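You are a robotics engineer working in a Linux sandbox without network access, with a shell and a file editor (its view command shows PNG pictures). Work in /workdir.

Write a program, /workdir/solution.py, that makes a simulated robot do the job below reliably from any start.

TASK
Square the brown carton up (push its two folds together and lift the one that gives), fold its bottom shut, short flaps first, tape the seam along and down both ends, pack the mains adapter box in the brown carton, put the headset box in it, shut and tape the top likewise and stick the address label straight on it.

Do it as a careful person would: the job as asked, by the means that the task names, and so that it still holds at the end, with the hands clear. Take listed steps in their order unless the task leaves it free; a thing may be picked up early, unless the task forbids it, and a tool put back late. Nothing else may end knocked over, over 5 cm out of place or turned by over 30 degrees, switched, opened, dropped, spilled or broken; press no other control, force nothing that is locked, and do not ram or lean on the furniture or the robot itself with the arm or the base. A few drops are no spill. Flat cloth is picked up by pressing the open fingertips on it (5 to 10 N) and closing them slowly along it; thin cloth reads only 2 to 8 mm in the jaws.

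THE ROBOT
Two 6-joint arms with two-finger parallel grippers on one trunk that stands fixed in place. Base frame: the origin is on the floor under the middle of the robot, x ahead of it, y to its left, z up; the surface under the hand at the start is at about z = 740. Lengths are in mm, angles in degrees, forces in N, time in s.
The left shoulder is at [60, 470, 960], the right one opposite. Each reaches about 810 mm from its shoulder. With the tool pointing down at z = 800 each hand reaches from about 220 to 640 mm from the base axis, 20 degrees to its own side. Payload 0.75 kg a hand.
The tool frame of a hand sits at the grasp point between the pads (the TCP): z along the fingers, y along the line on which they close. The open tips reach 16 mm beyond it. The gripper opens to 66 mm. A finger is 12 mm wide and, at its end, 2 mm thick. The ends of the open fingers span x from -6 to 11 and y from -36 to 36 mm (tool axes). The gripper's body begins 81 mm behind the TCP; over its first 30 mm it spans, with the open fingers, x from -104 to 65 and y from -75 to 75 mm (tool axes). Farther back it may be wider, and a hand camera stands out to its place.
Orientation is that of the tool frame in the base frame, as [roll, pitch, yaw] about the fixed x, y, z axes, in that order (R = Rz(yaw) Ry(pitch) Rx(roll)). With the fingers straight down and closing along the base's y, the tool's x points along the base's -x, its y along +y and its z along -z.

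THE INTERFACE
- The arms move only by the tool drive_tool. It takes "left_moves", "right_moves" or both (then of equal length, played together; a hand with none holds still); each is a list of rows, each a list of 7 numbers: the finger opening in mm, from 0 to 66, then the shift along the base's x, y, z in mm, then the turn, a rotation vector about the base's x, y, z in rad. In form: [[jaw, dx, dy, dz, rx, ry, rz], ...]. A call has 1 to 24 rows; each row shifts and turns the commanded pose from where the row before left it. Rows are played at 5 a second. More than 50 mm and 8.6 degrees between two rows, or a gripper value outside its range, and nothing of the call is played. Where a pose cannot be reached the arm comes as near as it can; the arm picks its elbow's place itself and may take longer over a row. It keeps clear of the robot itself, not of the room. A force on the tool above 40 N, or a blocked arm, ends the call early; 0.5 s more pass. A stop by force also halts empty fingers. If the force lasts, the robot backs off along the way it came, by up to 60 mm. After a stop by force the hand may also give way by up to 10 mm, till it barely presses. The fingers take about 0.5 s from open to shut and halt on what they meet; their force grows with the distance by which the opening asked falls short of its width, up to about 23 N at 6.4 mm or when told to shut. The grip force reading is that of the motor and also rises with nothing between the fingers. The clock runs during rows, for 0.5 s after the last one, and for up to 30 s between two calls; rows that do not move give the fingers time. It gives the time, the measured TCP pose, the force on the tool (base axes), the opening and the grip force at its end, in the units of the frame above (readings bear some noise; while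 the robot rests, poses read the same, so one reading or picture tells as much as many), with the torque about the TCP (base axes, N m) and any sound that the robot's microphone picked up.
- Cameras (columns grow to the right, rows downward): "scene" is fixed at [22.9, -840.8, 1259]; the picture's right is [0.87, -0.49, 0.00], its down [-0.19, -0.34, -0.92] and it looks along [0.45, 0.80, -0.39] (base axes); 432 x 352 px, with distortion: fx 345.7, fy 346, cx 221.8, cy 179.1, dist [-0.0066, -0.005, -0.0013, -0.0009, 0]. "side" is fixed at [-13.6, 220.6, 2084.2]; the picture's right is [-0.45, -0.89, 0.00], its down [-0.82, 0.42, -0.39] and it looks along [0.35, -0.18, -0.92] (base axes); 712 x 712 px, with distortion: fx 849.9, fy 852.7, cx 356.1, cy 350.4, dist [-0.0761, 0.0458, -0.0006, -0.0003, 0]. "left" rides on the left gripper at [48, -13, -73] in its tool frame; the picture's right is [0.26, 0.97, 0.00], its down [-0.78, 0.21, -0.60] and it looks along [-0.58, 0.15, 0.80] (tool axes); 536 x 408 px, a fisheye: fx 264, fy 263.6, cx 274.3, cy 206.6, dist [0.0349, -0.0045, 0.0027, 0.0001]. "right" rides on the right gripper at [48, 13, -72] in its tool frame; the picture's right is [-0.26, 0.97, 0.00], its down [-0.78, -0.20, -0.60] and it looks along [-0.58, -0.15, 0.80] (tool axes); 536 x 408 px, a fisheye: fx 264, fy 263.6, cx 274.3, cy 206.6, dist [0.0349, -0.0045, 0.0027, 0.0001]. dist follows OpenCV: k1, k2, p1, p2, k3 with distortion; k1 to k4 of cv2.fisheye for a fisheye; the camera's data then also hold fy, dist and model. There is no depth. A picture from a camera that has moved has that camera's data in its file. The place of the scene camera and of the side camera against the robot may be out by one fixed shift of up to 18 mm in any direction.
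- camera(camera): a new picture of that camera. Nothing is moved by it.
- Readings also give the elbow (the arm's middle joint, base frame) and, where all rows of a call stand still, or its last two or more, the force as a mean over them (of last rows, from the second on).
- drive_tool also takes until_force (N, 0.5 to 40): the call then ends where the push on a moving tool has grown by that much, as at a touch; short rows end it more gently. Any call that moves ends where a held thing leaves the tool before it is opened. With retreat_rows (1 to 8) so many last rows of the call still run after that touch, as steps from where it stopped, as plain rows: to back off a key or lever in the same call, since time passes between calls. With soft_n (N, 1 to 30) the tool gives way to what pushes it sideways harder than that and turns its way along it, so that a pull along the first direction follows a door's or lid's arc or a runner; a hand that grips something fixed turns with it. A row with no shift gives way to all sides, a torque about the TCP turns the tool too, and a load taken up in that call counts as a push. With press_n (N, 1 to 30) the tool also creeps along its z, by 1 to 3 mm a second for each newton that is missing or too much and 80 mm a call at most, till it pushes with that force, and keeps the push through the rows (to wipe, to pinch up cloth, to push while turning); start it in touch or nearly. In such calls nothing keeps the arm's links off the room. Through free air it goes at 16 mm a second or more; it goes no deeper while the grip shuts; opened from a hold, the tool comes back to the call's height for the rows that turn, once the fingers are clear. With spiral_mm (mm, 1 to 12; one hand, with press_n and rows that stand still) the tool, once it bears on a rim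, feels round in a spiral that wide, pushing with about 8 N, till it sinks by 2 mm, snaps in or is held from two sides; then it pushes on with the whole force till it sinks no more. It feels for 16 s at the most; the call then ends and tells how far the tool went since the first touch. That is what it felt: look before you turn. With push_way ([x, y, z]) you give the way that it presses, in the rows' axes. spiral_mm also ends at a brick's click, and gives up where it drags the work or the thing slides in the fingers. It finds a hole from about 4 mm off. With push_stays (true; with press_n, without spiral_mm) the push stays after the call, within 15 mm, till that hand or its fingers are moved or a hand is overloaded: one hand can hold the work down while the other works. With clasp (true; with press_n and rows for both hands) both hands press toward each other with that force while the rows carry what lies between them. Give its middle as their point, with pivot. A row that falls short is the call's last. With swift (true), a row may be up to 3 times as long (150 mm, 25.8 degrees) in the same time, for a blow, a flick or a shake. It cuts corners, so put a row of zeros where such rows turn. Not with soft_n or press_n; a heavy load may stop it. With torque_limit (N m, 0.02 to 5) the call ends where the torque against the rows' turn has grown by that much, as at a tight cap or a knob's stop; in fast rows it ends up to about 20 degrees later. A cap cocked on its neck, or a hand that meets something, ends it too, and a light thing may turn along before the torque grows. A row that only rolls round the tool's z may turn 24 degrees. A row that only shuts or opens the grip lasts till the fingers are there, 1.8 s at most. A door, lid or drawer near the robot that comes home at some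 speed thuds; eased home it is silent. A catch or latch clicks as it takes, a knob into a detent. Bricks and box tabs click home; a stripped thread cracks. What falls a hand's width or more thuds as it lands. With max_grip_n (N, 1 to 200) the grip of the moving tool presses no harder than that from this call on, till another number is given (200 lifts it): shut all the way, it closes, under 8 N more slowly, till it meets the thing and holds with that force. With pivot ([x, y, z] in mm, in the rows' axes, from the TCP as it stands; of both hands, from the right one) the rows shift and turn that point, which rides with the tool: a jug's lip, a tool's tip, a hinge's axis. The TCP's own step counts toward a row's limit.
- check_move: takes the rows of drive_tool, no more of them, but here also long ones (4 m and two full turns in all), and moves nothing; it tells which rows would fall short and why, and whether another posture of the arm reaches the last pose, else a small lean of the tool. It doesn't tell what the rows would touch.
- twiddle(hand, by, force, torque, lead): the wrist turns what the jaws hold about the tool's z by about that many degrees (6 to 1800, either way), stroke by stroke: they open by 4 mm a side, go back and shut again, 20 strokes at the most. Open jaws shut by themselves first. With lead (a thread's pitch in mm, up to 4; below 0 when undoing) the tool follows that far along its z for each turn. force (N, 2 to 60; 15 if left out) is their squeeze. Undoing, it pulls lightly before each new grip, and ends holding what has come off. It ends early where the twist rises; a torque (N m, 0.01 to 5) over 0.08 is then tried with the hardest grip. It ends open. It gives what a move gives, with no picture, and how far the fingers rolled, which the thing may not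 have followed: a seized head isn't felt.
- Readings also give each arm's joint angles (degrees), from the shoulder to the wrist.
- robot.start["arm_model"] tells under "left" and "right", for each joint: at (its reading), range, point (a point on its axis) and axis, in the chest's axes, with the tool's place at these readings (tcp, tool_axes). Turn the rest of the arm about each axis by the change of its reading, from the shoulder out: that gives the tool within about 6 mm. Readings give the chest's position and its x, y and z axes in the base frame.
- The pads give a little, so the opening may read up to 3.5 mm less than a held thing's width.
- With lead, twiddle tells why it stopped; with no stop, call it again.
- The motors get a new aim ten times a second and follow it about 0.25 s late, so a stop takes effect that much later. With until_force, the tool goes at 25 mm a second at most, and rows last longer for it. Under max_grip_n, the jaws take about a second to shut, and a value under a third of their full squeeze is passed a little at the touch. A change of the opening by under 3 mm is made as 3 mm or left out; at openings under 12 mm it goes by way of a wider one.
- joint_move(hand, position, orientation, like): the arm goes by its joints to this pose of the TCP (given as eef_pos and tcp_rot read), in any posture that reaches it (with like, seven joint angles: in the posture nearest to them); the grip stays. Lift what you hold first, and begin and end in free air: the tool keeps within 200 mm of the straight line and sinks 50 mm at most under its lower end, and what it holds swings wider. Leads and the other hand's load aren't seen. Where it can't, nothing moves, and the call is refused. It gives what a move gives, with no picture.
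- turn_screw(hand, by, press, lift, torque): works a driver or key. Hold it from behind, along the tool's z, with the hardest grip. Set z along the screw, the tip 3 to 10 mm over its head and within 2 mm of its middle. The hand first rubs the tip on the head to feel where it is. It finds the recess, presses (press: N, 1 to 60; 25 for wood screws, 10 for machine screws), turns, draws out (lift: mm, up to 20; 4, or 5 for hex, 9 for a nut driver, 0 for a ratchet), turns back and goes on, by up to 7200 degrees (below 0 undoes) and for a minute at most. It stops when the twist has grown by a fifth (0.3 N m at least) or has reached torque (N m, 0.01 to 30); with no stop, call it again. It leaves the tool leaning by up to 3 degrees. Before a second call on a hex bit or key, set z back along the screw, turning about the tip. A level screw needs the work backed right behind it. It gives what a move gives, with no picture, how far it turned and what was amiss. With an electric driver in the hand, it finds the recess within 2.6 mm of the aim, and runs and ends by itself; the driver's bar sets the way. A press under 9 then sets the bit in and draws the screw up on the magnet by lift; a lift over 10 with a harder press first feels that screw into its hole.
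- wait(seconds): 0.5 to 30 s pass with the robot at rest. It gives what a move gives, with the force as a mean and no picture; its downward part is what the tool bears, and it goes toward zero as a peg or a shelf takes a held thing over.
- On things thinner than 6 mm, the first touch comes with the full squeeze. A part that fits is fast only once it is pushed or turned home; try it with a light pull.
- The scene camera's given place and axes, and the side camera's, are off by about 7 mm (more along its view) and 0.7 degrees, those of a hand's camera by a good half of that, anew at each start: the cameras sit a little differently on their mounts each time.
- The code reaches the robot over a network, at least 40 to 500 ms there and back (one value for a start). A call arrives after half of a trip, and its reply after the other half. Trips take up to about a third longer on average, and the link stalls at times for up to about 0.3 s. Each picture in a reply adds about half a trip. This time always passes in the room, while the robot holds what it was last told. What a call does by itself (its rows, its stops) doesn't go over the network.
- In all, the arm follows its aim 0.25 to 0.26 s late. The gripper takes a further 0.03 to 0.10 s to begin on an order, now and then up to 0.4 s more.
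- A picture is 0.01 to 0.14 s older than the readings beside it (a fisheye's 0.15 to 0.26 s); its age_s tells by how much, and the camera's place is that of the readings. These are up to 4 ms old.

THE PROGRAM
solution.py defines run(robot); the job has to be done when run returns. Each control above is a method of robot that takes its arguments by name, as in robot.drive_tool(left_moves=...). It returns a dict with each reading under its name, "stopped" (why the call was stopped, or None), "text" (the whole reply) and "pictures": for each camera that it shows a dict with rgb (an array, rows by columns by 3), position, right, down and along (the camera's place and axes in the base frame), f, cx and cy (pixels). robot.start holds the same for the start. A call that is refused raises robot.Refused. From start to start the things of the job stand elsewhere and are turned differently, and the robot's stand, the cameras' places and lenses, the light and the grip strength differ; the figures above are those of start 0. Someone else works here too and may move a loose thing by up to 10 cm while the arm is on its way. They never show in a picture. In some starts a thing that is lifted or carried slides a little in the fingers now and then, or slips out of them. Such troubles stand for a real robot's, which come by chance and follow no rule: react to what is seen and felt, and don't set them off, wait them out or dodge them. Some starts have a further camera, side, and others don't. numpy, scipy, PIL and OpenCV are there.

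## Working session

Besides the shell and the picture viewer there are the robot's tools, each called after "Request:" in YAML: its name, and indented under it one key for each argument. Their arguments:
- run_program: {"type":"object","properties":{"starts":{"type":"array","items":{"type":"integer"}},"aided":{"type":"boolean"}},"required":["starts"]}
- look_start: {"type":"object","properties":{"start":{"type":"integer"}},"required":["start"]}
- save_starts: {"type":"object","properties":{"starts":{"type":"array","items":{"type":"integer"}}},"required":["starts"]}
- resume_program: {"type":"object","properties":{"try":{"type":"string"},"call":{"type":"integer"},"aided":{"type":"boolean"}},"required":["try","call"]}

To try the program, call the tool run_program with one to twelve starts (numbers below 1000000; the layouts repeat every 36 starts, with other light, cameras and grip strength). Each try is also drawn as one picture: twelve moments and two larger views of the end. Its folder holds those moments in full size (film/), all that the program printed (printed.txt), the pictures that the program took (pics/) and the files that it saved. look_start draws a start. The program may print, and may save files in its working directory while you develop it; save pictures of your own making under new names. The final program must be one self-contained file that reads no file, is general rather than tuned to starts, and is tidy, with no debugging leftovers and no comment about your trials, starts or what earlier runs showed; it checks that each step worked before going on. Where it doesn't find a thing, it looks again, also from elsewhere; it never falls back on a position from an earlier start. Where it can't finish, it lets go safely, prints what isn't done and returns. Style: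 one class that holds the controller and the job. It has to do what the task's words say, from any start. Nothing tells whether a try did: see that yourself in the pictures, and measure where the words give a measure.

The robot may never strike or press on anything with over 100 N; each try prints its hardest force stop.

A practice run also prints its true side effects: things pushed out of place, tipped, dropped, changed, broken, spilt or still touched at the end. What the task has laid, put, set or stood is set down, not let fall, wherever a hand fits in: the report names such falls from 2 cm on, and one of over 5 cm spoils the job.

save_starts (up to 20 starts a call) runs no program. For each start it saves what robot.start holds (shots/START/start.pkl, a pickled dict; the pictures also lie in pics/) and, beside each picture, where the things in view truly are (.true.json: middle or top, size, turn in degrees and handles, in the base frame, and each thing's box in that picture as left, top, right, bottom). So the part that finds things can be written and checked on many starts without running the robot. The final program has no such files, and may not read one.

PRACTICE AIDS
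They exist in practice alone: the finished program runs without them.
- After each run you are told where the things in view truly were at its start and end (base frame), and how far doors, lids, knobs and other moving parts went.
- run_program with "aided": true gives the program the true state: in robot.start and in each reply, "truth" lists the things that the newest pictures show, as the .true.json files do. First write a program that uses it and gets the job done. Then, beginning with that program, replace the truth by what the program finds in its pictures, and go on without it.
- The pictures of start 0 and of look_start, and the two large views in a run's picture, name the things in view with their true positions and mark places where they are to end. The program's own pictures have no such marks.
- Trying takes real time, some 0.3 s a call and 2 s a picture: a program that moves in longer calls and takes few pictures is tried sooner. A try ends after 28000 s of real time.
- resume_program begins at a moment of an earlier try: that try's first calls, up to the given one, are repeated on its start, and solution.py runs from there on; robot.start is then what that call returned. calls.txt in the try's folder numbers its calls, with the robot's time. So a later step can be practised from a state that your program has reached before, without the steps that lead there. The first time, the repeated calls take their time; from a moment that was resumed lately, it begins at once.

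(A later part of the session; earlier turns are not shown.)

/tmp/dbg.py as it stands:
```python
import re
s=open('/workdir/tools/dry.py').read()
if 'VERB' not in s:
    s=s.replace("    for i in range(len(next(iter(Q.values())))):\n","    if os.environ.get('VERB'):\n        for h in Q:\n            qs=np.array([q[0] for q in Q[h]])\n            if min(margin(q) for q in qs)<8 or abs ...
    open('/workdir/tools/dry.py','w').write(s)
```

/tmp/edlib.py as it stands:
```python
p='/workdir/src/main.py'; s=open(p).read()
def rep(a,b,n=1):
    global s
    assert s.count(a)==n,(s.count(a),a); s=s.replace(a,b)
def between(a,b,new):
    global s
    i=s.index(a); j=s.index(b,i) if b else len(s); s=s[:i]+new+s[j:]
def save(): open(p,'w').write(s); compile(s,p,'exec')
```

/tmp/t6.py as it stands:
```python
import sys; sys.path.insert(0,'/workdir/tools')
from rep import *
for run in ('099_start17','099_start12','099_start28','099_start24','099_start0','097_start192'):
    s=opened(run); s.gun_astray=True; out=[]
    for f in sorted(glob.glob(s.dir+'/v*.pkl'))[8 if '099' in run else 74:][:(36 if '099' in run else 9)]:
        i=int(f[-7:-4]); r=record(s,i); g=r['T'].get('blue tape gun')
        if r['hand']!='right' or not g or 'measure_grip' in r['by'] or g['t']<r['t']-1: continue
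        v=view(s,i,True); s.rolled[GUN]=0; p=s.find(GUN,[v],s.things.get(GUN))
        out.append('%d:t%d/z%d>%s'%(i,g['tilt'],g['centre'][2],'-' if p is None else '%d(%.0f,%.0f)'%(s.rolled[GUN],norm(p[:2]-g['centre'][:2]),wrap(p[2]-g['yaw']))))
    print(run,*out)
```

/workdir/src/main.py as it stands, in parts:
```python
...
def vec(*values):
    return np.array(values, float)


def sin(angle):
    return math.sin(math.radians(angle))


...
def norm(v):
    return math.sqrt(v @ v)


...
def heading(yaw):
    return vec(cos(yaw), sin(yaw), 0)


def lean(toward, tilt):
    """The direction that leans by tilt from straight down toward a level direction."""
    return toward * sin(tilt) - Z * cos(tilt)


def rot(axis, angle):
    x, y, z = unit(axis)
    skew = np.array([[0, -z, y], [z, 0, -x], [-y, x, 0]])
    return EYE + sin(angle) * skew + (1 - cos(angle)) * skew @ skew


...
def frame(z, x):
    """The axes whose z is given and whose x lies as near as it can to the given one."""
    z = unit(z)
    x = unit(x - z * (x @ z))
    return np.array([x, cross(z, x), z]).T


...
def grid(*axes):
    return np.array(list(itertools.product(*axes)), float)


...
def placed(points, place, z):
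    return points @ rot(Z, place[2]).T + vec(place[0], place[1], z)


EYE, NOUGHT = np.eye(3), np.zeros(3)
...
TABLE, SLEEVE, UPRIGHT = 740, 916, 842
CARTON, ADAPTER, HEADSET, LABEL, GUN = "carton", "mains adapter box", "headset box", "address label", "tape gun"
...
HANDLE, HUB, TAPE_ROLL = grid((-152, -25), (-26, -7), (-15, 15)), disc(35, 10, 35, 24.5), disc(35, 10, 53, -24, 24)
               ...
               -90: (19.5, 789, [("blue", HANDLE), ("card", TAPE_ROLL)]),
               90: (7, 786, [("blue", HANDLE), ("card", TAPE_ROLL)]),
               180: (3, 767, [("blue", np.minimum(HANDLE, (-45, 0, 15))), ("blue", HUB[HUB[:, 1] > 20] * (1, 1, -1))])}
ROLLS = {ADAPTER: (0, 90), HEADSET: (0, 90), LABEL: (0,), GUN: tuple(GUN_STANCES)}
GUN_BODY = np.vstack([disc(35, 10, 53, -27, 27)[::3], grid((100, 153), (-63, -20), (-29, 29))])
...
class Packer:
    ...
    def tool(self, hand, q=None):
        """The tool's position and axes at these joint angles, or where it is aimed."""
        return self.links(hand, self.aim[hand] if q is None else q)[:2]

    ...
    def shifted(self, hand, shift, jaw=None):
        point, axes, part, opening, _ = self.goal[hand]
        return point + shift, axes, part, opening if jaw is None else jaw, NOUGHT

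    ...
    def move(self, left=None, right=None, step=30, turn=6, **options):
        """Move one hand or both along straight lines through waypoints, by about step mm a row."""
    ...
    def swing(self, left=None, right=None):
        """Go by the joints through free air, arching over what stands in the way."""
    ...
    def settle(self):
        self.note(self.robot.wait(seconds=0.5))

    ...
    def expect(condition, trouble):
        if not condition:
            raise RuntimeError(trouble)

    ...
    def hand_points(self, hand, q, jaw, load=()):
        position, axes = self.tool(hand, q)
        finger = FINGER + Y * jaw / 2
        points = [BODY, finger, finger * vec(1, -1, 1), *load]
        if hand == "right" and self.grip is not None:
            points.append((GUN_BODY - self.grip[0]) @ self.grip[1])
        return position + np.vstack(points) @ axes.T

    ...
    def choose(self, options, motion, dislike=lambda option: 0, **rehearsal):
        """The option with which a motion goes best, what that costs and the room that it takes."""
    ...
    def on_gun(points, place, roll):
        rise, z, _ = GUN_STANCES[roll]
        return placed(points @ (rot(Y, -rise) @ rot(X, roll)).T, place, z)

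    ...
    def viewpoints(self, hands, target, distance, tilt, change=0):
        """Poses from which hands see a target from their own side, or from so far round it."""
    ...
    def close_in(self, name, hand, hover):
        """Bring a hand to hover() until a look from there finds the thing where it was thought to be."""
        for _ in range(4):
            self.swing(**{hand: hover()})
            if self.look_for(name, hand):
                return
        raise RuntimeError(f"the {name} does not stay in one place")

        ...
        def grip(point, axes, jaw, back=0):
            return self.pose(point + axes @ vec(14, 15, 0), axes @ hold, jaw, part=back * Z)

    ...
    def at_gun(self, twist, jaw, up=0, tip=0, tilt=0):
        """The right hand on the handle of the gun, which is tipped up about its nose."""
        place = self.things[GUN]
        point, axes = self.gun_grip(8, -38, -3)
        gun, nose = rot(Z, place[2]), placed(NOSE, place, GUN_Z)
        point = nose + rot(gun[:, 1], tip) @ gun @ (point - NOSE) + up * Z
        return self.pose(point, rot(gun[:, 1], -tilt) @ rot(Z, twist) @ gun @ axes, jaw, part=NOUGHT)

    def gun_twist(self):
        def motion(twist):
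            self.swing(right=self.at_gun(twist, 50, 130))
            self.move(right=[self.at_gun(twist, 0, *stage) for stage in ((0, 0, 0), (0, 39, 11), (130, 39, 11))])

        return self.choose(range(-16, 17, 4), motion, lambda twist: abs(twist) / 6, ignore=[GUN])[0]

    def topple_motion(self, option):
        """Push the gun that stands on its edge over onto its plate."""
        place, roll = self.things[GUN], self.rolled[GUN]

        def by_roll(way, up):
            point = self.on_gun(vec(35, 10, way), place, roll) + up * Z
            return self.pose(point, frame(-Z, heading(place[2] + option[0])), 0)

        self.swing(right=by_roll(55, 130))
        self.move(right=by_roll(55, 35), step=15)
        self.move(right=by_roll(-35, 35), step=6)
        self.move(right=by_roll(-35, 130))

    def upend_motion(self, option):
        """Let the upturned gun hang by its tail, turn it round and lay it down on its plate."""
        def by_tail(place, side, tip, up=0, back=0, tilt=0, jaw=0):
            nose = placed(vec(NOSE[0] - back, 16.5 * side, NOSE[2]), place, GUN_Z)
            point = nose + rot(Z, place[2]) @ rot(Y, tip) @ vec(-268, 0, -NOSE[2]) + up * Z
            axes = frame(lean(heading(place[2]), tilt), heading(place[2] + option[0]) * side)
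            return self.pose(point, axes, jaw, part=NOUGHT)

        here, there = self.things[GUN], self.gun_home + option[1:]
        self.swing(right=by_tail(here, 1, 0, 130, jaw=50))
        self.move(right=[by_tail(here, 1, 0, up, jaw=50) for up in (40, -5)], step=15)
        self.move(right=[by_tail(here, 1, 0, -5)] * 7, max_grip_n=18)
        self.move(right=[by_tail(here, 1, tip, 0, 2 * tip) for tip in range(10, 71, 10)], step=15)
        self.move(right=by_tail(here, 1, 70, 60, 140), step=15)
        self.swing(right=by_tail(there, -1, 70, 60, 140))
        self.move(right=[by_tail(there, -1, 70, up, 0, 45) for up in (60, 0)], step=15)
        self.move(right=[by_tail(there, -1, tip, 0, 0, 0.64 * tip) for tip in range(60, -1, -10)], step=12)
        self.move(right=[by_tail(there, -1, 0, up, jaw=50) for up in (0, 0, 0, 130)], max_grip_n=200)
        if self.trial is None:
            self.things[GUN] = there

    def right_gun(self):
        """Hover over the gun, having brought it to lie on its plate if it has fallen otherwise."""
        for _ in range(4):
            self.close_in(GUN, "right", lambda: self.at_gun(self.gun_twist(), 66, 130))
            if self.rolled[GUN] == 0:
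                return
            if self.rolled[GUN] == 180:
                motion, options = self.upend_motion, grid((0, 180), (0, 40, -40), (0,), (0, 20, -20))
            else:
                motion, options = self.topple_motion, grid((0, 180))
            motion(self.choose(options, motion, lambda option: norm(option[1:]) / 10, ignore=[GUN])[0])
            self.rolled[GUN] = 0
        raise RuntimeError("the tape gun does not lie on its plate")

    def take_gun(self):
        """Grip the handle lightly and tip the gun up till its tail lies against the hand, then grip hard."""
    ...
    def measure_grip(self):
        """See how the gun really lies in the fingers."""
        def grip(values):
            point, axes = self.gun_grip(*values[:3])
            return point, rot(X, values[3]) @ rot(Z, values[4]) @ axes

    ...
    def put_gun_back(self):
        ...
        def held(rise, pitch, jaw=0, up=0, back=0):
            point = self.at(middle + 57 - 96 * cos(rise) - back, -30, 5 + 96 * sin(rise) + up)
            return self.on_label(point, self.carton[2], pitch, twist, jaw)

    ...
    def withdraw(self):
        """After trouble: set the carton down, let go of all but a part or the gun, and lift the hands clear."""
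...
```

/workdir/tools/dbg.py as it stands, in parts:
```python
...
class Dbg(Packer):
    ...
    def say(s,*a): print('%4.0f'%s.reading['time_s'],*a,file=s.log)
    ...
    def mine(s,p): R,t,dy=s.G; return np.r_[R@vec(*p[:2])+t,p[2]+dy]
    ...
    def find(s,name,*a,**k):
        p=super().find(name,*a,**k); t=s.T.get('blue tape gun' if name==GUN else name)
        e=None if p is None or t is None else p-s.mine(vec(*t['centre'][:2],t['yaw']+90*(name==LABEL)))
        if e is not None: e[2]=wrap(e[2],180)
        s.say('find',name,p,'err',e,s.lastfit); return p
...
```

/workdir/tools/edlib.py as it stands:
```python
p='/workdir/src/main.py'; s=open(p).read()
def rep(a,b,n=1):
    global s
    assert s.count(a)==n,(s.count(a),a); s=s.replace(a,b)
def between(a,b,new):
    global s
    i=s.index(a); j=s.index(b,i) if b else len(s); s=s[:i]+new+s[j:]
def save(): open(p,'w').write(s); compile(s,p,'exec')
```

```bash
cd /workdir; cat > solution.py <<'E'
import sys; sys.path.insert(0,'/workdir/tools')
from dbg import *
def run(robot):
    s=Dbg(robot,700); s.trace=('upend_motion','topple_motion'); s.pics=(); s.most=99
    def state(tag):
        s.robot.camera(camera='right'); s.robot.camera(camera='scene'); g=s.T.get('blue tape gun',{}); s.say('STATE',tag,'rolled',s.rolled[GUN],{k:g.get(k) for k in('centre','yaw','tilt','t')}); return g
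    def flip():
        s.right_gun(); s.gun_home=s.things[GUN].copy(); s.gun_astray=True
        s.things[GUN]=s.things[GUN]+np.r_[-33*heading(s.things[GUN][2]+90)[:2],0]
        s.upend_motion(s.choose(grid((0, 180), (0, 40, -40), (0,), (0, 20, -20)),s.upend_motion,lambda o:norm(o[1:])/10,ignore=[GUN])[0]); state('flipped')
    def back():
        s.right_gun(); state('righted')
    def edge(roll):
        s.take_gun(); s.measure_grip(); home=s.gun_home
        body=np.vstack([GUN_BODY,HANDLE])
        def pose(o,up=0,jaw=0):
            pitch,dy=o; G=rot(Z,home[2]+dy)@rot(Y,pitch)@rot(X,roll); c=vec(*home[:2],TABLE+4+up-(body@G.T)[:,2].min())
            return s.pose(c+G@s.grip[0],G@s.grip[1],jaw,part=NOUGHT)
        def motion(o):
            s.swing(right=pose(o,90)); s.move(right=pose(o),step=10)
            s.expect(s.hand_points('right',s.aim['right'],66)[:38,2].min()>TABLE+8,'low')
        try: o=s.choose(grid((5,10,15,20,25,30,40),(0,-20,20,-40,40)),motion,lambda o:o[0]+abs(o[1])/5,ignore=[GUN])[0]
        except RuntimeError: s.put_gun_back(); raise
        s.say('edge',roll,o); motion(o); p=pose(o,0,66); s.grip=s.held['right']=None
        try:
            s.move(right=[p]*4); s.move(right=s.shifted('right',-70*s.tool('right')[1][:,2]),step=12); s.move(right=s.shifted('right',120*Z))
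        except RuntimeError: s.withdraw()
        s.swing(**s.viewpoints(['right'],vec(*home[:2],TABLE),420,15)); s.settle(); g=state('dropped')
        if g['centre'][2]>815:
            c=s.mine(vec(*g['centre'][:2],g['yaw'])); h=heading(c[2]); P=lambda u,z:s.pose(vec(*c[:2],z)+u*h,frame(-Z,h),0)
            s.swing(right=P(0,1020)); s.move(right=P(0,915),step=15); s.move(right=P(-130,915),step=8); s.move(right=P(-130,1020)); state('nudged')
        s.things[GUN]=home.copy()
    for name,f in (('survey',s.survey),('flip',flip),('back',back),('edge',lambda:edge(-88)),('back',back),('edge',lambda:edge(88)),('back',back)):
        try: f()
        except (RuntimeError,robot.Refused) as e:
            s.say('FAIL',name,repr(e),[(f.name,f.lineno) for f in traceback.extract_tb(e.__traceback__) if f.filename.endswith('main.py')]); print(name,repr(e)[:100]); state('fail')
            if name in('back','survey'): return
            s.withdraw()
E
```

```text
(no output)
```

Request:
run_program:
  starts: [0,3,17,24,28]
  aided: true

```text
start 0: the program ran to its end; ended at 170 s after 110 calls; force stops 0; side effects: none; picture: runs/100_start0/film.png
truly, at the start (base frame, mm): brown carton middle [471.0, -62.0, 742.0], turned -88.0 degrees; mains adapter box middle [308.0, 115.0, 758.0], turned 91.0 degrees; brown carton inside top [427.0, -63.0, 818.0], turned -88.0 degrees; headset box middle [404.0, 240.0, 756.0], turned 153.0 degrees; address label middle [583.0, 140.0, 815.0], turned -76.0 degrees; brown carton front bottom flap middle [383.0, -65.0, 742.0], turned to 0.0 degrees (shut 90.0, open 0.0); brown carton left bottom flap middle [385.0, -30.0, 748.0], turned to 0.0 degrees (shut 90.0, open 0.0); brown carton back bottom flap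 middle [389.0, -215.0, 751.0], turned to 0.0 degrees (shut 90.0, open 0.0); brown carton right bottom flap middle [394.0, -250.0, 744.0], turned to -0.0 degrees (shut 90.0, open 0.0); brown carton left wall middle [470.0, -27.0, 748.0], turned to 2.0 degrees (shut 90.0, open 0.0); brown carton back wall middle [478.0, -211.0, 751.0], turned to 178.0 degrees (shut 90.0, open 0.0); brown carton right wall middle [479.0, -247.0, 744.0], turned to 2.0 degrees (shut 90.0, open 0.0); brown carton left top flap middle [555.0, -23.0, 748.0], turned to 0.0 degrees (shut 90.0, open 0.0); brown carton front top flap middle [560.0, -58.0, 742.0], turned to 0.0 degrees (shut 90.0, open 0.0); label feeder middle [608.0, 146.0, 777.0], turned -76.0 degrees; brown carton back top flap middle [566.0, -208.0, 751.0], turned to 0.0 degrees (shut 90.0, open 0.0)
truly, at the end (base frame, mm): brown carton middle [471.0, -62.0, 742.0], turned -88.0 degrees; mains adapter box middle [308.0, 115.0, 758.0], turned 91.0 degrees; brown carton inside top [427.0, -63.0, 818.0], turned -88.0 degrees; headset box middle [404.0, 240.0, 756.0], turned 153.0 degrees; address label middle [583.0, 140.0, 815.0], turned -76.0 degrees; blue tape gun middle [547.0, -503.0, 827.0], turned -3.0 degrees; label feeder middle [608.0, 146.0, 777.0], turned -76.0 degrees; brown carton left wall middle [470.0, -27.0, 748.0], turned to 2.0 degrees (shut 90.0, open 0.0); brown carton left top flap middle [555.0, -23.0, 748.0], turned to 0.0 degrees (shut 90.0, open 0.0); brown carton left bottom flap middle [385.0, -30.0, 748.0], turned to 0.0 degrees (shut 90.0, open 0.0); burnt heater middle [506.0, -769.0, 783.0], turned -90.0 degrees; brown carton front top flap middle [560.0, -58.0, 742.0], turned to 0.0 degrees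 (shut 90.0, open 0.0); brown carton front bottom flap middle [383.0, -65.0, 742.0], turned to 0.0 degrees (shut 90.0, open 0.0); scrap tray middle [366.0, -795.0, 755.0], turned -90.0 degrees; new heater middle [506.0, -821.0, 783.0], turned -90.0 degrees; heater stand middle [506.0, -795.0, 748.0], turned -90.0 degrees
truly, parts that move: brown carton front bottom flap turns from 90 (shut) to 0 (open) degrees: 0 at the start, 0 to 0 on the way, 0 at the end; brown carton left bottom flap turns from 90 (shut) to 0 (open) degrees: 0 at the start, 0 to 0 on the way, 0 at the end; brown carton back bottom flap turns from 90 (shut) to 0 (open) degrees: 0 at the start, 0 to 0 on the way, 0 at the end; brown carton right bottom flap turns from 90 (shut) to 0 (open) degrees: -0 at the start, -0 to -0 on the way, -0 at the end; brown carton left wall turns from 90 (shut) to 0 (open) degrees: 2 at the start, 2 to 2 on the way, 2 at the end; brown carton back wall turns from 90 (shut) to 0 (open) degrees: 178 at the start, 178 to 178 on the way, 178 at the end; brown carton right wall turns from 90 (shut) to 0 (open) degrees: 2 at the start, 2 to 2 on the way, 2 at the end; brown carton left top flap turns from 90 (shut) to 0 (open) degrees: 0 at the start, 0 to 0 on the way, 0 at the end
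flip RuntimeError('a move was cut short (stopped in row 11 (right hand): the held thing left the tool; th
edge RuntimeError('the right arm cannot reach [ 548. -503. 1020.]')
back RuntimeError('the tape gun is not to be seen')

start 3: the program ran to its end; ended at 327 s after 157 calls; force stops 0; side effects: none; picture: runs/100_start3/film.png
truly, at the start (base frame, mm): brown carton middle [470.0, -78.0, 742.0], turned -99.0 degrees; mains adapter box middle [380.0, 133.0, 758.0], turned 77.0 degrees; brown carton inside top [426.0, -71.0, 818.0], turned -99.0 degrees; headset box middle [471.0, 111.0, 756.0], turned -105.0 degrees; address label middle [622.0, 145.0, 815.0], turned -128.0 degrees; brown carton back bottom flap middle [360.0, -213.0, 751.0], turned to 0.0 degrees (shut 90.0, open 0.0); brown carton back wall middle [448.0, -226.0, 751.0], turned to 178.0 degrees (shut 90.0, open 0.0); brown carton right bottom flap middle [358.0, -248.0, 744.0], turned to -0.0 degrees (shut 90.0, open 0.0); brown carton front bottom flap middle [382.0, -65.0, 742.0], turned to 0.0 degrees (shut 90.0, open 0.0); brown carton left bottom flap middle [391.0, -31.0, 748.0], turned to 0.0 degrees (shut 90.0, open 0.0); brown carton back top flap middle [535.0, -240.0, 751.0], turned to 0.0 degrees (shut 90.0, open 0.0); brown carton left wall middle [475.0, -43.0, 748.0], turned to 2.0 degrees (shut 90.0, open 0.0); brown carton front top flap middle [558.0, -91.0, 742.0], turned to 0.0 degrees (shut 90.0, open 0.0); brown carton left top flap middle [559.0, -56.0, 748.0], turned to 0.0 degrees (shut 90.0, open 0.0); label feeder middle [642.0, 129.0, 777.0], turned -128.0 degrees; blue tape gun middle [590.0, -476.0, 769.0], turned -6.0 degrees
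truly, at the end (base frame, mm): brown carton middle [447.0, -51.0, 746.0], turned -107.0 degrees; mains adapter box middle [380.0, 133.0, 758.0], turned 77.0 degrees; brown carton inside top [403.0, -41.0, 823.0], turned -107.0 degrees; headset box middle [471.0, 111.0, 756.0], turned -105.0 degrees; address label middle [622.0, 145.0, 815.0], turned -128.0 degrees; blue tape gun middle [505.0, -382.0, 771.0], turned 62.0 degrees; brown carton back top flap middle [489.0, -220.0, 749.0], turned to 0.6 degrees (shut 90.0, open 0.0); brown carton right wall middle [394.0, -229.0, 742.0], turned to 2.0 degrees (shut 90.0, open 0.0); brown carton back wall middle [404.0, -195.0, 750.0], turned to 178.0 degrees (shut 90.0, open 0.0); brown carton left wall middle [457.0, -18.0, 754.0], turned to 2.0 degrees (shut 90.0, open 0.0); brown carton left bottom flap middle [375.0, 7.0, 753.0], turned to 0.6 degrees (shut 90.0, open 0.0); brown carton left top flap middle [538.0, -42.0, 754.0], turned to -0.5 degrees (shut 90.0, open 0.0); label feeder middle [642.0, 129.0, 777.0], turned -128.0 degrees; burnt heater middle [555.0, -721.0, 783.0], turned -90.0 degrees; brown carton front bottom flap middle [361.0, -26.0, 746.0], turned to -0.3 degrees (shut 90.0, open 0.0); brown carton right bottom flap middle [312.0, -204.0, 742.0], turned to -0.2 degrees (shut 90.0, open 0.0)
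truly, parts that move: brown carton back bottom flap turns from 90 (shut) to 0 (open) degrees: 0 at the start, 0 to 0.6 on the way, 0.6 at the end; brown carton back wall turns from 90 (shut) to 0 (open) degrees: 178 at the start, 178 to 178 on the way, 178 at the end; brown carton right bottom flap turns from 90 (shut) to 0 (open) degrees: -0 at the start, -0.2 to -0 on the way, -0.2 at the end; brown carton front bottom flap turns from 90 (shut) to 0 (open) degrees: 0 at the start, -0.3 to 0 on the way, -0.3 at the end; brown carton left bottom flap turns from 90 (shut) to 0 (open) degrees: 0 at the start, 0 to 0.6 on the way, 0.6 at the end; brown carton back top flap turns from 90 (shut) to 0 (open) degrees: 0 at the start, 0 to 0.6 on the way, 0.6 at the end; brown carton left wall turns from 90 (shut) to 0 (open) degrees: 2 at the start, 2 to 2 on the way, 2 at the end; brown carton front top flap turns from 90 (shut) to 0 (open) degrees: 0 at the start, 0 to 0.9 on the way, 0.9 at the end
edge RuntimeError('the right arm cannot reach [ 628. -470. 1020.]')

start 17: the program ran to its end; ended at 379 s after 178 calls; force stops 0; side effects: mo gun is still touched; picture: runs/100_start17/film.png
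truly, at the start (base frame, mm): brown carton middle [366.0, 0.0, 742.0], turned -90.0 degrees; mains adapter box middle [370.0, 208.0, 758.0], turned -178.0 degrees; brown carton inside top [321.0, 0.0, 818.0], turned -90.0 degrees; headset box middle [370.0, 327.0, 756.0], turned 116.0 degrees; address label middle [481.0, 255.0, 815.0], turned -90.0 degrees; brown carton front bottom flap middle [277.0, 0.0, 742.0], turned to 0.0 degrees (shut 90.0, open 0.0); brown carton left bottom flap middle [281.0, 35.0, 748.0], turned to 0.0 degrees (shut 90.0, open 0.0); brown carton left wall middle [366.0, 35.0, 748.0], turned to 2.0 degrees (shut 90.0, open 0.0); brown carton back bottom flap middle [277.0, -150.0, 751.0], turned to 0.0 degrees (shut 90.0, open 0.0); brown carton back wall middle [366.0, -150.0, 751.0], turned to 178.0 degrees (shut 90.0, open 0.0); brown carton left top flap middle [451.0, 35.0, 748.0], turned to 0.0 degrees (shut 90.0, open 0.0); brown carton front top flap middle [455.0, 0.0, 742.0], turned to 0.0 degrees (shut 90.0, open 0.0); brown carton back top flap middle [455.0, -150.0, 751.0], turned to 0.0 degrees (shut 90.0, open 0.0); label feeder middle [507.0, 255.0, 777.0], turned -90.0 degrees; blue tape gun middle [400.0, -411.0, 769.0], turned 10.0 degrees
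truly, at the end (base frame, mm): brown carton middle [366.0, 0.0, 742.0], turned -90.0 degrees; mains adapter box middle [370.0, 208.0, 758.0], turned -178.0 degrees; brown carton inside top [321.0, 0.0, 818.0], turned -90.0 degrees; headset box middle [370.0, 327.0, 756.0], turned 116.0 degrees; address label middle [481.0, 255.0, 815.0], turned -90.0 degrees; blue tape gun middle [236.0, -449.0, 789.0], turned 104.0 degrees; brown carton left wall middle [366.0, 35.0, 748.0], turned to 2.0 degrees (shut 90.0, open 0.0); brown carton left bottom flap middle [281.0, 35.0, 748.0], turned to 0.0 degrees (shut 90.0, open 0.0); brown carton right bottom flap middle [281.0, -185.0, 744.0], turned to -0.0 degrees (shut 90.0, open 0.0); brown carton left top flap middle [451.0, 35.0, 748.0], turned to 0.0 degrees (shut 90.0, open 0.0); label feeder middle [507.0, 255.0, 777.0], turned -90.0 degrees; brown carton front bottom flap middle [277.0, 0.0, 742.0], turned to 0.0 degrees (shut 90.0, open 0.0); brown carton back bottom flap middle [277.0, -150.0, 751.0], turned to 0.0 degrees (shut 90.0, open 0.0); brown carton front top flap middle [455.0, 0.0, 742.0], turned to 0.0 degrees (shut 90.0, open 0.0); brown carton right wall middle [366.0, -185.0, 744.0], turned to 2.0 degrees (shut 90.0, open 0.0); scrap tray middle [316.0, -695.0, 755.0], turned -90.0 degrees
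truly, parts that move: brown carton front bottom flap turns from 90 (shut) to 0 (open) degrees: 0 at the start, 0 to 0 on the way, 0 at the end; brown carton left bottom flap turns from 90 (shut) to 0 (open) degrees: 0 at the start, 0 to 0 on the way, 0 at the end; brown carton left wall turns from 90 (shut) to 0 (open) degrees: 2 at the start, 2 to 2 on the way, 2 at the end; brown carton back bottom flap turns from 90 (shut) to 0 (open) degrees: 0 at the start, 0 to 0 on the way, 0 at the end; brown carton back wall turns from 90 (shut) to 0 (open) degrees: 178 at the start, 178 to 178 on the way, 178 at the end; brown carton left top flap turns from 90 (shut) to 0 (open) degrees: 0 at the start, 0 to 0 on the way, 0 at the end; brown carton front top flap turns from 90 (shut) to 0 (open) degrees: 0 at the start, 0 to 0 on the way, 0 at the end; brown carton back top flap turns from 90 (shut) to 0 (open) degrees: 0 at the start, 0 to 0 on the way, 0 at the end
back RuntimeError('the tape gun does not lie on its plate')

start 24: the program ran to its end; ended at 286 s after 148 calls; force stops 0; side effects: mo gun is still touched; picture: runs/100_start24/film.png
truly, at the start (base frame, mm): brown carton middle [366.0, -50.0, 742.0], turned -90.0 degrees; mains adapter box middle [244.0, 263.0, 758.0], turned -97.0 degrees; brown carton inside top [321.0, -50.0, 818.0], turned -90.0 degrees; headset box middle [380.0, 165.0, 756.0], turned -121.0 degrees; address label middle [481.0, 205.0, 815.0], turned -90.0 degrees; label feeder middle [507.0, 205.0, 777.0], turned -90.0 degrees; brown carton left wall middle [366.0, -15.0, 748.0], turned to 2.0 degrees (shut 90.0, open 0.0); brown carton left bottom flap middle [281.0, -15.0, 748.0], turned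 to 0.0 degrees (shut 90.0, open 0.0); brown carton front bottom flap middle [277.0, -50.0, 742.0], turned to 0.0 degrees (shut 90.0, open 0.0); brown carton left top flap middle [451.0, -15.0, 748.0], turned to 0.0 degrees (shut 90.0, open 0.0); brown carton front top flap middle [455.0, -50.0, 742.0], turned to 0.0 degrees (shut 90.0, open 0.0); brown carton back wall middle [366.0, -200.0, 751.0], turned to 178.0 degrees (shut 90.0, open 0.0); brown carton back bottom flap middle [277.0, -200.0, 751.0], turned to 0.0 degrees (shut 90.0, open 0.0); brown carton back top flap middle [455.0, -200.0, 751.0], turned to 0.0 degrees (shut 90.0, open 0.0)
truly, at the end (base frame, mm): brown carton middle [366.0, -50.0, 742.0], turned -90.0 degrees; mains adapter box middle [244.0, 263.0, 758.0], turned -97.0 degrees; brown carton inside top [321.0, -50.0, 818.0], turned -90.0 degrees; headset box middle [380.0, 165.0, 756.0], turned -121.0 degrees; address label middle [481.0, 205.0, 815.0], turned -90.0 degrees; blue tape gun middle [245.0, -637.0, 787.0], turned -52.0 degrees; scrap tray middle [312.0, -784.0, 755.0], turned -82.0 degrees; burnt heater middle [456.0, -719.0, 783.0], turned -90.0 degrees; new heater middle [456.0, -771.0, 783.0], turned -90.0 degrees; heater stand middle [456.0, -745.0, 748.0], turned -90.0 degrees; brown carton left wall middle [366.0, -15.0, 748.0], turned to 2.0 degrees (shut 90.0, open 0.0); brown carton left bottom flap middle [281.0, -15.0, 748.0], turned to 0.0 degrees (shut 90.0, open 0.0); brown carton left top flap middle [451.0, -15.0, 748.0], turned to 0.0 degrees (shut 90.0, open 0.0); brown carton front bottom flap middle [277.0, -50.0, 742.0], turned to 0.0 degrees (shut 90.0, open 0.0); label feeder middle [507.0, 205.0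, 777.0], turned -90.0 degrees; brown carton front top flap middle [455.0, -50.0, 742.0], turned to 0.0 degrees (shut 90.0, open 0.0)
truly, parts that move: brown carton left wall turns from 90 (shut) to 0 (open) degrees: 2 at the start, 2 to 2 on the way, 2 at the end; brown carton left bottom flap turns from 90 (shut) to 0 (open) degrees: 0 at the start, 0 to 0 on the way, 0 at the end; brown carton front bottom flap turns from 90 (shut) to 0 (open) degrees: 0 at the start, 0 to 0 on the way, 0 at the end; brown carton left top flap turns from 90 (shut) to 0 (open) degrees: 0 at the start, 0 to 0 on the way, 0 at the end; brown carton front top flap turns from 90 (shut) to 0 (open) degrees: 0 at the start, 0 to 0 on the way, 0 at the end; brown carton back wall turns from 90 (shut) to 0 (open) degrees: 178 at the start, 178 to 178 on the way, 178 at the end; brown carton back bottom flap turns from 90 (shut) to 0 (open) degrees: 0 at the start, 0 to 0 on the way, 0 at the end; brown carton back top flap turns from 90 (shut) to 0 (open) degrees: 0 at the start, 0 to 0 on the way, 0 at the end
back RuntimeError('the tape gun does not lie on its plate')

start 28: the program ran to its end; ended at 265 s after 138 calls; force stops 0; side effects: hw scrap was pushed out of place; picture: runs/100_start28/film.png
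truly, at the start (base frame, mm): brown carton middle [421.0, -200.0, 742.0], turned -86.0 degrees; mains adapter box middle [409.0, -12.0, 758.0], turned 81.0 degrees; brown carton inside top [377.0, -204.0, 818.0], turned -86.0 degrees; headset box middle [397.0, 155.0, 756.0], turned -116.0 degrees; address label middle [633.0, 111.0, 815.0], turned -111.0 degrees; brown carton back bottom flap middle [343.0, -356.0, 751.0], turned to 0.0 degrees (shut 90.0, open 0.0); brown carton front bottom flap middle [333.0, -207.0, 742.0], turned to 0.0 degrees (shut 90.0, open 0.0); brown carton left bottom flap middle [334.0, -171.0, 748.0], turned to 0.0 degrees (shut 90.0, open 0.0); brown carton back wall middle [432.0, -350.0, 751.0], turned to 178.0 degrees (shut 90.0, open 0.0); brown carton left wall middle [419.0, -165.0, 748.0], turned to 2.0 degrees (shut 90.0, open 0.0); brown carton right bottom flap middle [350.0, -391.0, 744.0], turned to -0.0 degrees (shut 90.0, open 0.0); brown carton left top flap middle [504.0, -159.0, 748.0], turned to 0.0 degrees (shut 90.0, open 0.0); brown carton back top flap middle [520.0, -344.0, 751.0], turned to 0.0 degrees (shut 90.0, open 0.0); brown carton front top flap middle [510.0, -194.0, 742.0], turned to 0.0 degrees (shut 90.0, open 0.0)
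truly, at the end (base frame, mm): brown carton middle [421.0, -200.0, 742.0], turned -86.0 degrees; mains adapter box middle [409.0, -12.0, 758.0], turned 81.0 degrees; brown carton inside top [377.0, -204.0, 818.0], turned -86.0 degrees; headset box middle [397.0, 155.0, 756.0], turned -116.0 degrees; address label middle [633.0, 111.0, 815.0], turned -111.0 degrees; blue tape gun middle [408.0, -777.0, 792.0], turned -47.0 degrees; burnt heater middle [556.0, -819.0, 783.0], turned -90.0 degrees; new heater middle [556.0, -871.0, 783.0], turned -90.0 degrees; scrap tray middle [387.0, -887.0, 755.0], turned -92.0 degrees; heater stand middle [556.0, -845.0, 748.0], turned -90.0 degrees; brown carton left wall middle [419.0, -165.0, 748.0], turned to 2.0 degrees (shut 90.0, open 0.0); brown carton left bottom flap middle [334.0, -171.0, 748.0], turned to 0.0 degrees (shut 90.0, open 0.0); brown carton left top flap middle [504.0, -159.0, 748.0], turned to 0.0 degrees (shut 90.0, open 0.0); brown carton front bottom flap middle [333.0, -207.0, 742.0], turned to 0.0 degrees (shut 90.0, open 0.0); brown carton front top flap middle [510.0, -194.0, 742.0], turned to 0.0 degrees (shut 90.0, open 0.0); label feeder middle [657.0, 102.0, 777.0], turned -111.0 degrees
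truly, parts that move: brown carton back bottom flap turns from 90 (shut) to 0 (open) degrees: 0 at the start, 0 to 0 on the way, 0 at the end; brown carton front bottom flap turns from 90 (shut) to 0 (open) degrees: 0 at the start, 0 to 0 on the way, 0 at the end; brown carton left bottom flap turns from 90 (shut) to 0 (open) degrees: 0 at the start, 0 to 0 on the way, 0 at the end; brown carton back wall turns from 90 (shut) to 0 (open) degrees: 178 at the start, 178 to 178 on the way, 178 at the end; brown carton left wall turns from 90 (shut) to 0 (open) degrees: 2 at the start, 2 to 2 on the way, 2 at the end; brown carton right bottom flap turns from 90 (shut) to 0 (open) degrees: -0 at the start, -0 to -0 on the way, -0 at the end; brown carton left top flap turns from 90 (shut) to 0 (open) degrees: 0 at the start, 0 to 0 on the way, 0 at the end; brown carton back top flap turns from 90 (shut) to 0 (open) degrees: 0 at the start, 0 to 0 on the way, 0 at the end
back RuntimeError('the tape gun does not lie on its plate')
```

```bash
cd /workdir; for n in 0 3 17 24 28; do echo == $n; grep "STATE\|edge\|FAIL" runs/100_start$n/log.txt | cut -c1-200 ; done
```

```text
== 0
  54 FAIL flip RuntimeError('a move was cut short (stopped in row 11 (right hand): the held thing left the tool; the commanded pose is now the measured one)') [('upend_motion', 1170), ('move', 312), (
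  54 STATE fail rolled 0 {'centre': [470.0, -529.0, 769.0], 'yaw': 1.0, 'tilt': 0, 't': 54.5}
  74 STATE righted rolled 0 {'centre': [470.0, -529.0, 769.0], 'yaw': 1.0, 'tilt': 0, 't': 74.2}
  95 edge -88 [5. 0.]
 127 STATE dropped rolled 0 {'centre': [547.0, -503.0, 827.0], 'yaw': -3.0, 'tilt': 90, 't': 127.0}
 127 FAIL edge RuntimeError('the right arm cannot reach [ 548. -503. 1020.]') [('swing', 339), ('solve', 205)]
 127 STATE fail rolled 0 {'centre': [547.0, -503.0, 827.0], 'yaw': -3.0, 'tilt': 90, 't': 127.0}
 169 FAIL back RuntimeError('the tape gun is not to be seen') [('right_gun', 1182), ('close_in', 874), ('look_for', 868)]
 169 STATE fail rolled 0 {'centre': [547.0, -503.0, 827.0], 'yaw': -3.0, 'tilt': 90, 't': 168.6}
== 3
  82 STATE flipped rolled 0 {'centre': [611.0, -506.0, 767.0], 'yaw': 14.0, 'tilt': 176, 't': 82.4}
 131 STATE righted rolled 0 {'centre': [589.0, -474.0, 769.0], 'yaw': -6.0, 'tilt': 0, 't': 131.1}
 154 edge -88 [5. 0.]
 177 STATE dropped rolled 0 {'centre': [627.0, -473.0, 827.0], 'yaw': -4.0, 'tilt': 90, 't': 176.9}
 177 FAIL edge RuntimeError('the right arm cannot reach [ 628. -470. 1020.]') [('swing', 339), ('solve', 205)]
 177 STATE fail rolled 0 {'centre': [627.0, -473.0, 827.0], 'yaw': -4.0, 'tilt': 90, 't': 176.9}
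 246 STATE righted rolled 0 {'centre': [508.0, -587.0, 769.0], 'yaw': -28.0, 'tilt': 0, 't': 245.6}
 268 edge 88 [10.  0.]
 302 STATE dropped rolled 0 {'centre': [505.0, -382.0, 771.0], 'yaw': 62.0, 'tilt': 3, 't': 302.5}
 325 STATE righted rolled 0 {'centre': [505.0, -382.0, 771.0], 'yaw': 62.0, 'tilt': 3, 't': 325.3}
== 17
  84 STATE flipped rolled 0 {'centre': [426.0, -437.0, 767.0], 'yaw': 30.0, 'tilt': 176, 't': 84.1}
 135 STATE righted rolled 0 {'centre': [396.0, -415.0, 769.0], 'yaw': 10.0, 'tilt': 0, 't': 134.7}
 158 edge -88 [10.  0.]
 200 STATE dropped rolled 0 {'centre': [336.0, -510.0, 769.0], 'yaw': -27.0, 'tilt': 0, 't': 200.1}
 223 STATE righted rolled 0 {'centre': [336.0, -510.0, 769.0], 'yaw': -27.0, 'tilt': 0, 't': 222.9}
 246 edge 88 [10. 20.]
 279 STATE dropped rolled 0 {'centre': [390.0, -447.0, 786.0], 'yaw': 61.0, 'tilt': 90, 't': 279.3}
 378 FAIL back RuntimeError('the tape gun does not lie on its plate') [('right_gun', 1191)]
 378 STATE fail rolled 0 {'centre': [236.0, -449.0, 789.0], 'yaw': 104.0, 'tilt': 58, 't': 378.2}
== 24
  76 STATE flipped rolled 0 {'centre': [425.0, -485.0, 767.0], 'yaw': 30.0, 'tilt': 176, 't': 75.7}
 121 STATE righted rolled 0 {'centre': [396.0, -463.0, 769.0], 'yaw': 10.0, 'tilt': 0, 't': 120.8}
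 141 edge -88 [  5. -20.]
 180 STATE dropped rolled 0 {'centre': [455.0, -456.0, 827.0], 'yaw': -5.0, 'tilt': 90, 't': 180.4}
 195 STATE nudged rolled 0 {'centre': [343.0, -447.0, 789.0], 'yaw': -5.0, 'tilt': 90, 't': 194.9}
 285 FAIL back RuntimeError('the tape gun does not lie on its plate') [('right_gun', 1191)]
 285 STATE fail rolled 0 {'centre': [245.0, -637.0, 787.0], 'yaw': -52.0, 'tilt': 84, 't': 285.4}
== 28
  71 STATE flipped rolled 0 {'centre': [538.0, -634.0, 767.0], 'yaw': 8.0, 'tilt': 176, 't': 71.2}
 123 STATE righted rolled 0 {'centre': [526.0, -600.0, 769.0], 'yaw': 8.0, 'tilt': 0, 't': 123.4}
 143 edge -88 [5. 0.]
 175 STATE dropped rolled 0 {'centre': [458.0, -599.0, 789.0], 'yaw': 6.0, 'tilt': 90, 't': 174.6}
 264 FAIL back RuntimeError('the tape gun does not lie on its plate') [('right_gun', 1191)]
 264 STATE fail rolled 0 {'centre': [408.0, -777.0, 792.0], 'yaw': -47.0, 'tilt': 53, 't': 264.4}
```

```bash
cd /workdir; cat > /tmp/e3.py <<'E'
import sys; sys.path.insert(0,'/workdir/tools')
from edlib import *
between('    def topple_motion(self, option):','    def upend_motion(self','''    def topple_motion(self):
        """Take the gun that stands on its edge by the handle and roll it till it sinks onto its plate."""
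        place, roll = self.things[GUN], self.rolled[GUN]
        handle, nose = self.on_gun(vec(-65, -16.5, 0), place, roll), heading(place[2])
        rolled = placed(-65 * X, place, TABLE + 53)

        def by_handle(share, jaw, back=0):
            axes = rot(nose, -52 * share * sin(roll)) @ frame(lean(nose, 12), nose)
            return self.pose(handle + share * (rolled - handle) - back * axes[:, 2], axes, jaw, part=NOUGHT)

        self.swing(right=by_handle(0, 66, 100))
        self.move(right=by_handle(0, 66), step=12)
        self.move(right=[by_handle(0, 0)] * 5 + [by_handle(1, 0)] + [by_handle(1, 56)] * 3, step=12)
        self.move(right=by_handle(1, 56, 60), step=10)
        self.move(right=self.shifted("right", 120 * Z))

''')
between('    def right_gun(self):','            self.rolled[GUN] = 0\n','''    def right_gun(self):
        """Hover over the gun, having brought it to lie on its plate if it has fallen otherwise."""
        for _ in range(4):
            self.close_in(GUN, "right", lambda: self.at_gun(self.gun_twist(), 66, 130 + 80 * self.gun_astray))
            if self.rolled[GUN] == 0:
                return
            if self.rolled[GUN] == 180:
                self.upend_motion(self.choose(grid((0, 180), (0, 40, -40), (0,), (0, 20, -20)), self.upend_motion,
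                                              lambda option: norm(option[1:]) / 10, ignore=[GUN])[0])
            else:
                self.topple_motion()
''')
rep('''               90: (7, 786, [("blue", HANDLE), ("card", TAPE_ROLL)]),
''','''               90: (7, 786, [("blue", HANDLE), ("card", TAPE_ROLL)]),
               270: (-49.5, 827, [("blue", HANDLE), ("card", TAPE_ROLL)]),
''')
save()
E
python3 /tmp/e3.py; sed -i "s/for run in (.*):/for run in ('099_start28','099_start24','099_start0','100_start0','100_start17','100_start3'):/; s/\[8 if '099' in run else 74:\]\[:(36 if '099' in run else 9)\]/[12:]/; s/if r\['hand'\]!='right' or not g/if r['hand']!='right' or not g or g['tilt']!=90/" /tmp/t6.py; python3 /tmp/t6.py
```

```text
099_start28 36:t90/z827>270(10,-0) 37:t90/z827>270(15,-5) 38:t90/z827>270(10,-0) 39:t90/z827>270(12,-3) 40:t90/z827>270(10,-0) 41:t90/z827>270(9,-2) 43:t90/z827>270(10,-0)
099_start24 18:t90/z827>- 19:t90/z827>270(6,-0) 20:t90/z789>- 21:t90/z789>-90(9,-0) 22:t90/z789>- 23:t90/z789>- 25:t90/z789>-90(7,-1)
099_start0 18:t90/z826>- 19:t90/z827>270(1,-1) 20:t90/z796>- 21:t90/z796>-90(1,2) 22:t90/z796>-90(4,8) 25:t90/z796>-90(1,4)
100_start0 18:t90/z827>270(2,0) 19:t90/z827>- 20:t90/z827>- 21:t90/z827>270(5,-1) 23:t90/z827>-
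100_start17 23:t90/z786>- 24:t90/z786>90(11,-1) 25:t90/z786>90(9,-1) 26:t90/z786>90(9,-2) 27:t90/z786>90(9,-1) 28:t90/z786>90(9,-2) 29:t90/z786>90(9,-1) 30:t90/z786>90(8,-2) 31:t90/z786>90(8,-1)
100_start3 19:t90/z789>-90(2,1) 20:t90/z789>-90(1,1)
```

```bash
cd /workdir && cat solution.py && ls runs | tail -20 && wc -l src/main.py && cat tools/stub.py
```

```text
import sys; sys.path.insert(0,'/workdir/tools')
from dbg import *
def run(robot):
    s=Dbg(robot,700); s.trace=('upend_motion','topple_motion'); s.pics=(); s.most=99
    def state(tag):
        s.robot.camera(camera='right'); s.robot.camera(camera='scene'); g=s.T.get('blue tape gun',{}); s.say('STATE',tag,'rolled',s.rolled[GUN],{k:g.get(k) for k in('centre','yaw','tilt','t')}); return g
    def flip():
        s.right_gun(); s.gun_home=s.things[GUN].copy(); s.gun_astray=True
        s.things[GUN]=s.things[GUN]+np.r_[-33*heading(s.things[GUN][2]+90)[:2],0]
        s.upend_motion(s.choose(grid((0, 180), (0, 40, -40), (0,), (0, 20, -20)),s.upend_motion,lambda o:norm(o[1:])/10,ignore=[GUN])[0]); state('flipped')
    def back():
        s.right_gun(); state('righted')
    def edge(roll):
        s.take_gun(); s.measure_grip(); home=s.gun_home
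        body=np.vstack([GUN_BODY,HANDLE])
        def pose(o,up=0,jaw=0):
            pitch,dy=o; G=rot(Z,home[2]+dy)@rot(Y,pitch)@rot(X,roll); c=vec(*home[:2],TABLE+4+up-(body@G.T)[:,2].min())
            return s.pose(c+G@s.grip[0],G@s.grip[1],jaw,part=NOUGHT)
        def motion(o):
            s.swing(right=pose(o,90)); s.move(right=pose(o),step=10)
            s.expect(s.hand_points('right',s.aim['right'],66)[:38,2].min()>TABLE+8,'low')
        try: o=s.choose(grid((5,10,15,20,25,30,40),(0,-20,20,-40,40)),motion,lambda o:o[0]+abs(o[1])/5,ignore=[GUN])[0]
        except RuntimeError: s.put_gun_back(); raise
        s.say('edge',roll,o); motion(o); p=pose(o,0,66); s.grip=s.held['right']=None
        try:
            s.move(right=[p]*4); s.move(right=s.shifted('right',-70*s.tool('right')[1][:,2]),step=12); s.move(right=s.shifted('right',120*Z))
        except RuntimeError: s.withdraw()
        s.swing(**s.viewpoints(['right'],vec(*home[:2],TABLE),420,15)); s.settle(); g=state('dropped')
        if g['centre'][2]>815:
            c=s.mine(vec(*g['centre'][:2],g['yaw'])); h=heading(c[2]); P=lambda u,z:s.pose(vec(*c[:2],z)+u*h,frame(-Z,h),0)
            s.swing(right=P(0,1020)); s.move(right=P(0,915),step=15); s.move(right=P(-130,915),step=8); s.move(right=P(-130,1020)); state('nudged')
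        s.things[GUN]=home.copy()
    for name,f in (('survey',s.survey),('flip',flip),('back',back),('edge',lambda:edge(-88)),('back',back),('edge',lambda:edge(88)),('back',back)):
        try: f()
        except (RuntimeError,robot.Refused) as e:
            s.say('FAIL',name,repr(e),[(f.name,f.lineno) for f in traceback.extract_tb(e.__traceback__) if f.filename.endswith('main.py')]); print(name,repr(e)[:100]); state('fail')
            if name in('back','survey'): return
            s.withdraw()
098_start219
098_start220
098_start221
098_start222
098_start223
098_start224
098_start225
098_start226
098_start227
099_start0
099_start12
099_start17
099_start24
099_start28
099_start3
100_start0
100_start17
100_start24
100_start28
100_start3
1816 src/main.py
import sys; sys.path.insert(0,'/workdir/tools')
from dbg import *
def run(robot):
    d=Dbg(robot,2400); d.trace=('push_folds','drag_motion','fold_long_flaps','tape_motion','fold_short_flaps','stand_motion','square_motion','lay_label','pull_label','flip_motion','carry_motion','pack_motion','take_box','take_gun','put_gun_back','splay_motion'); d.pics=(); d.go(most=7)
```

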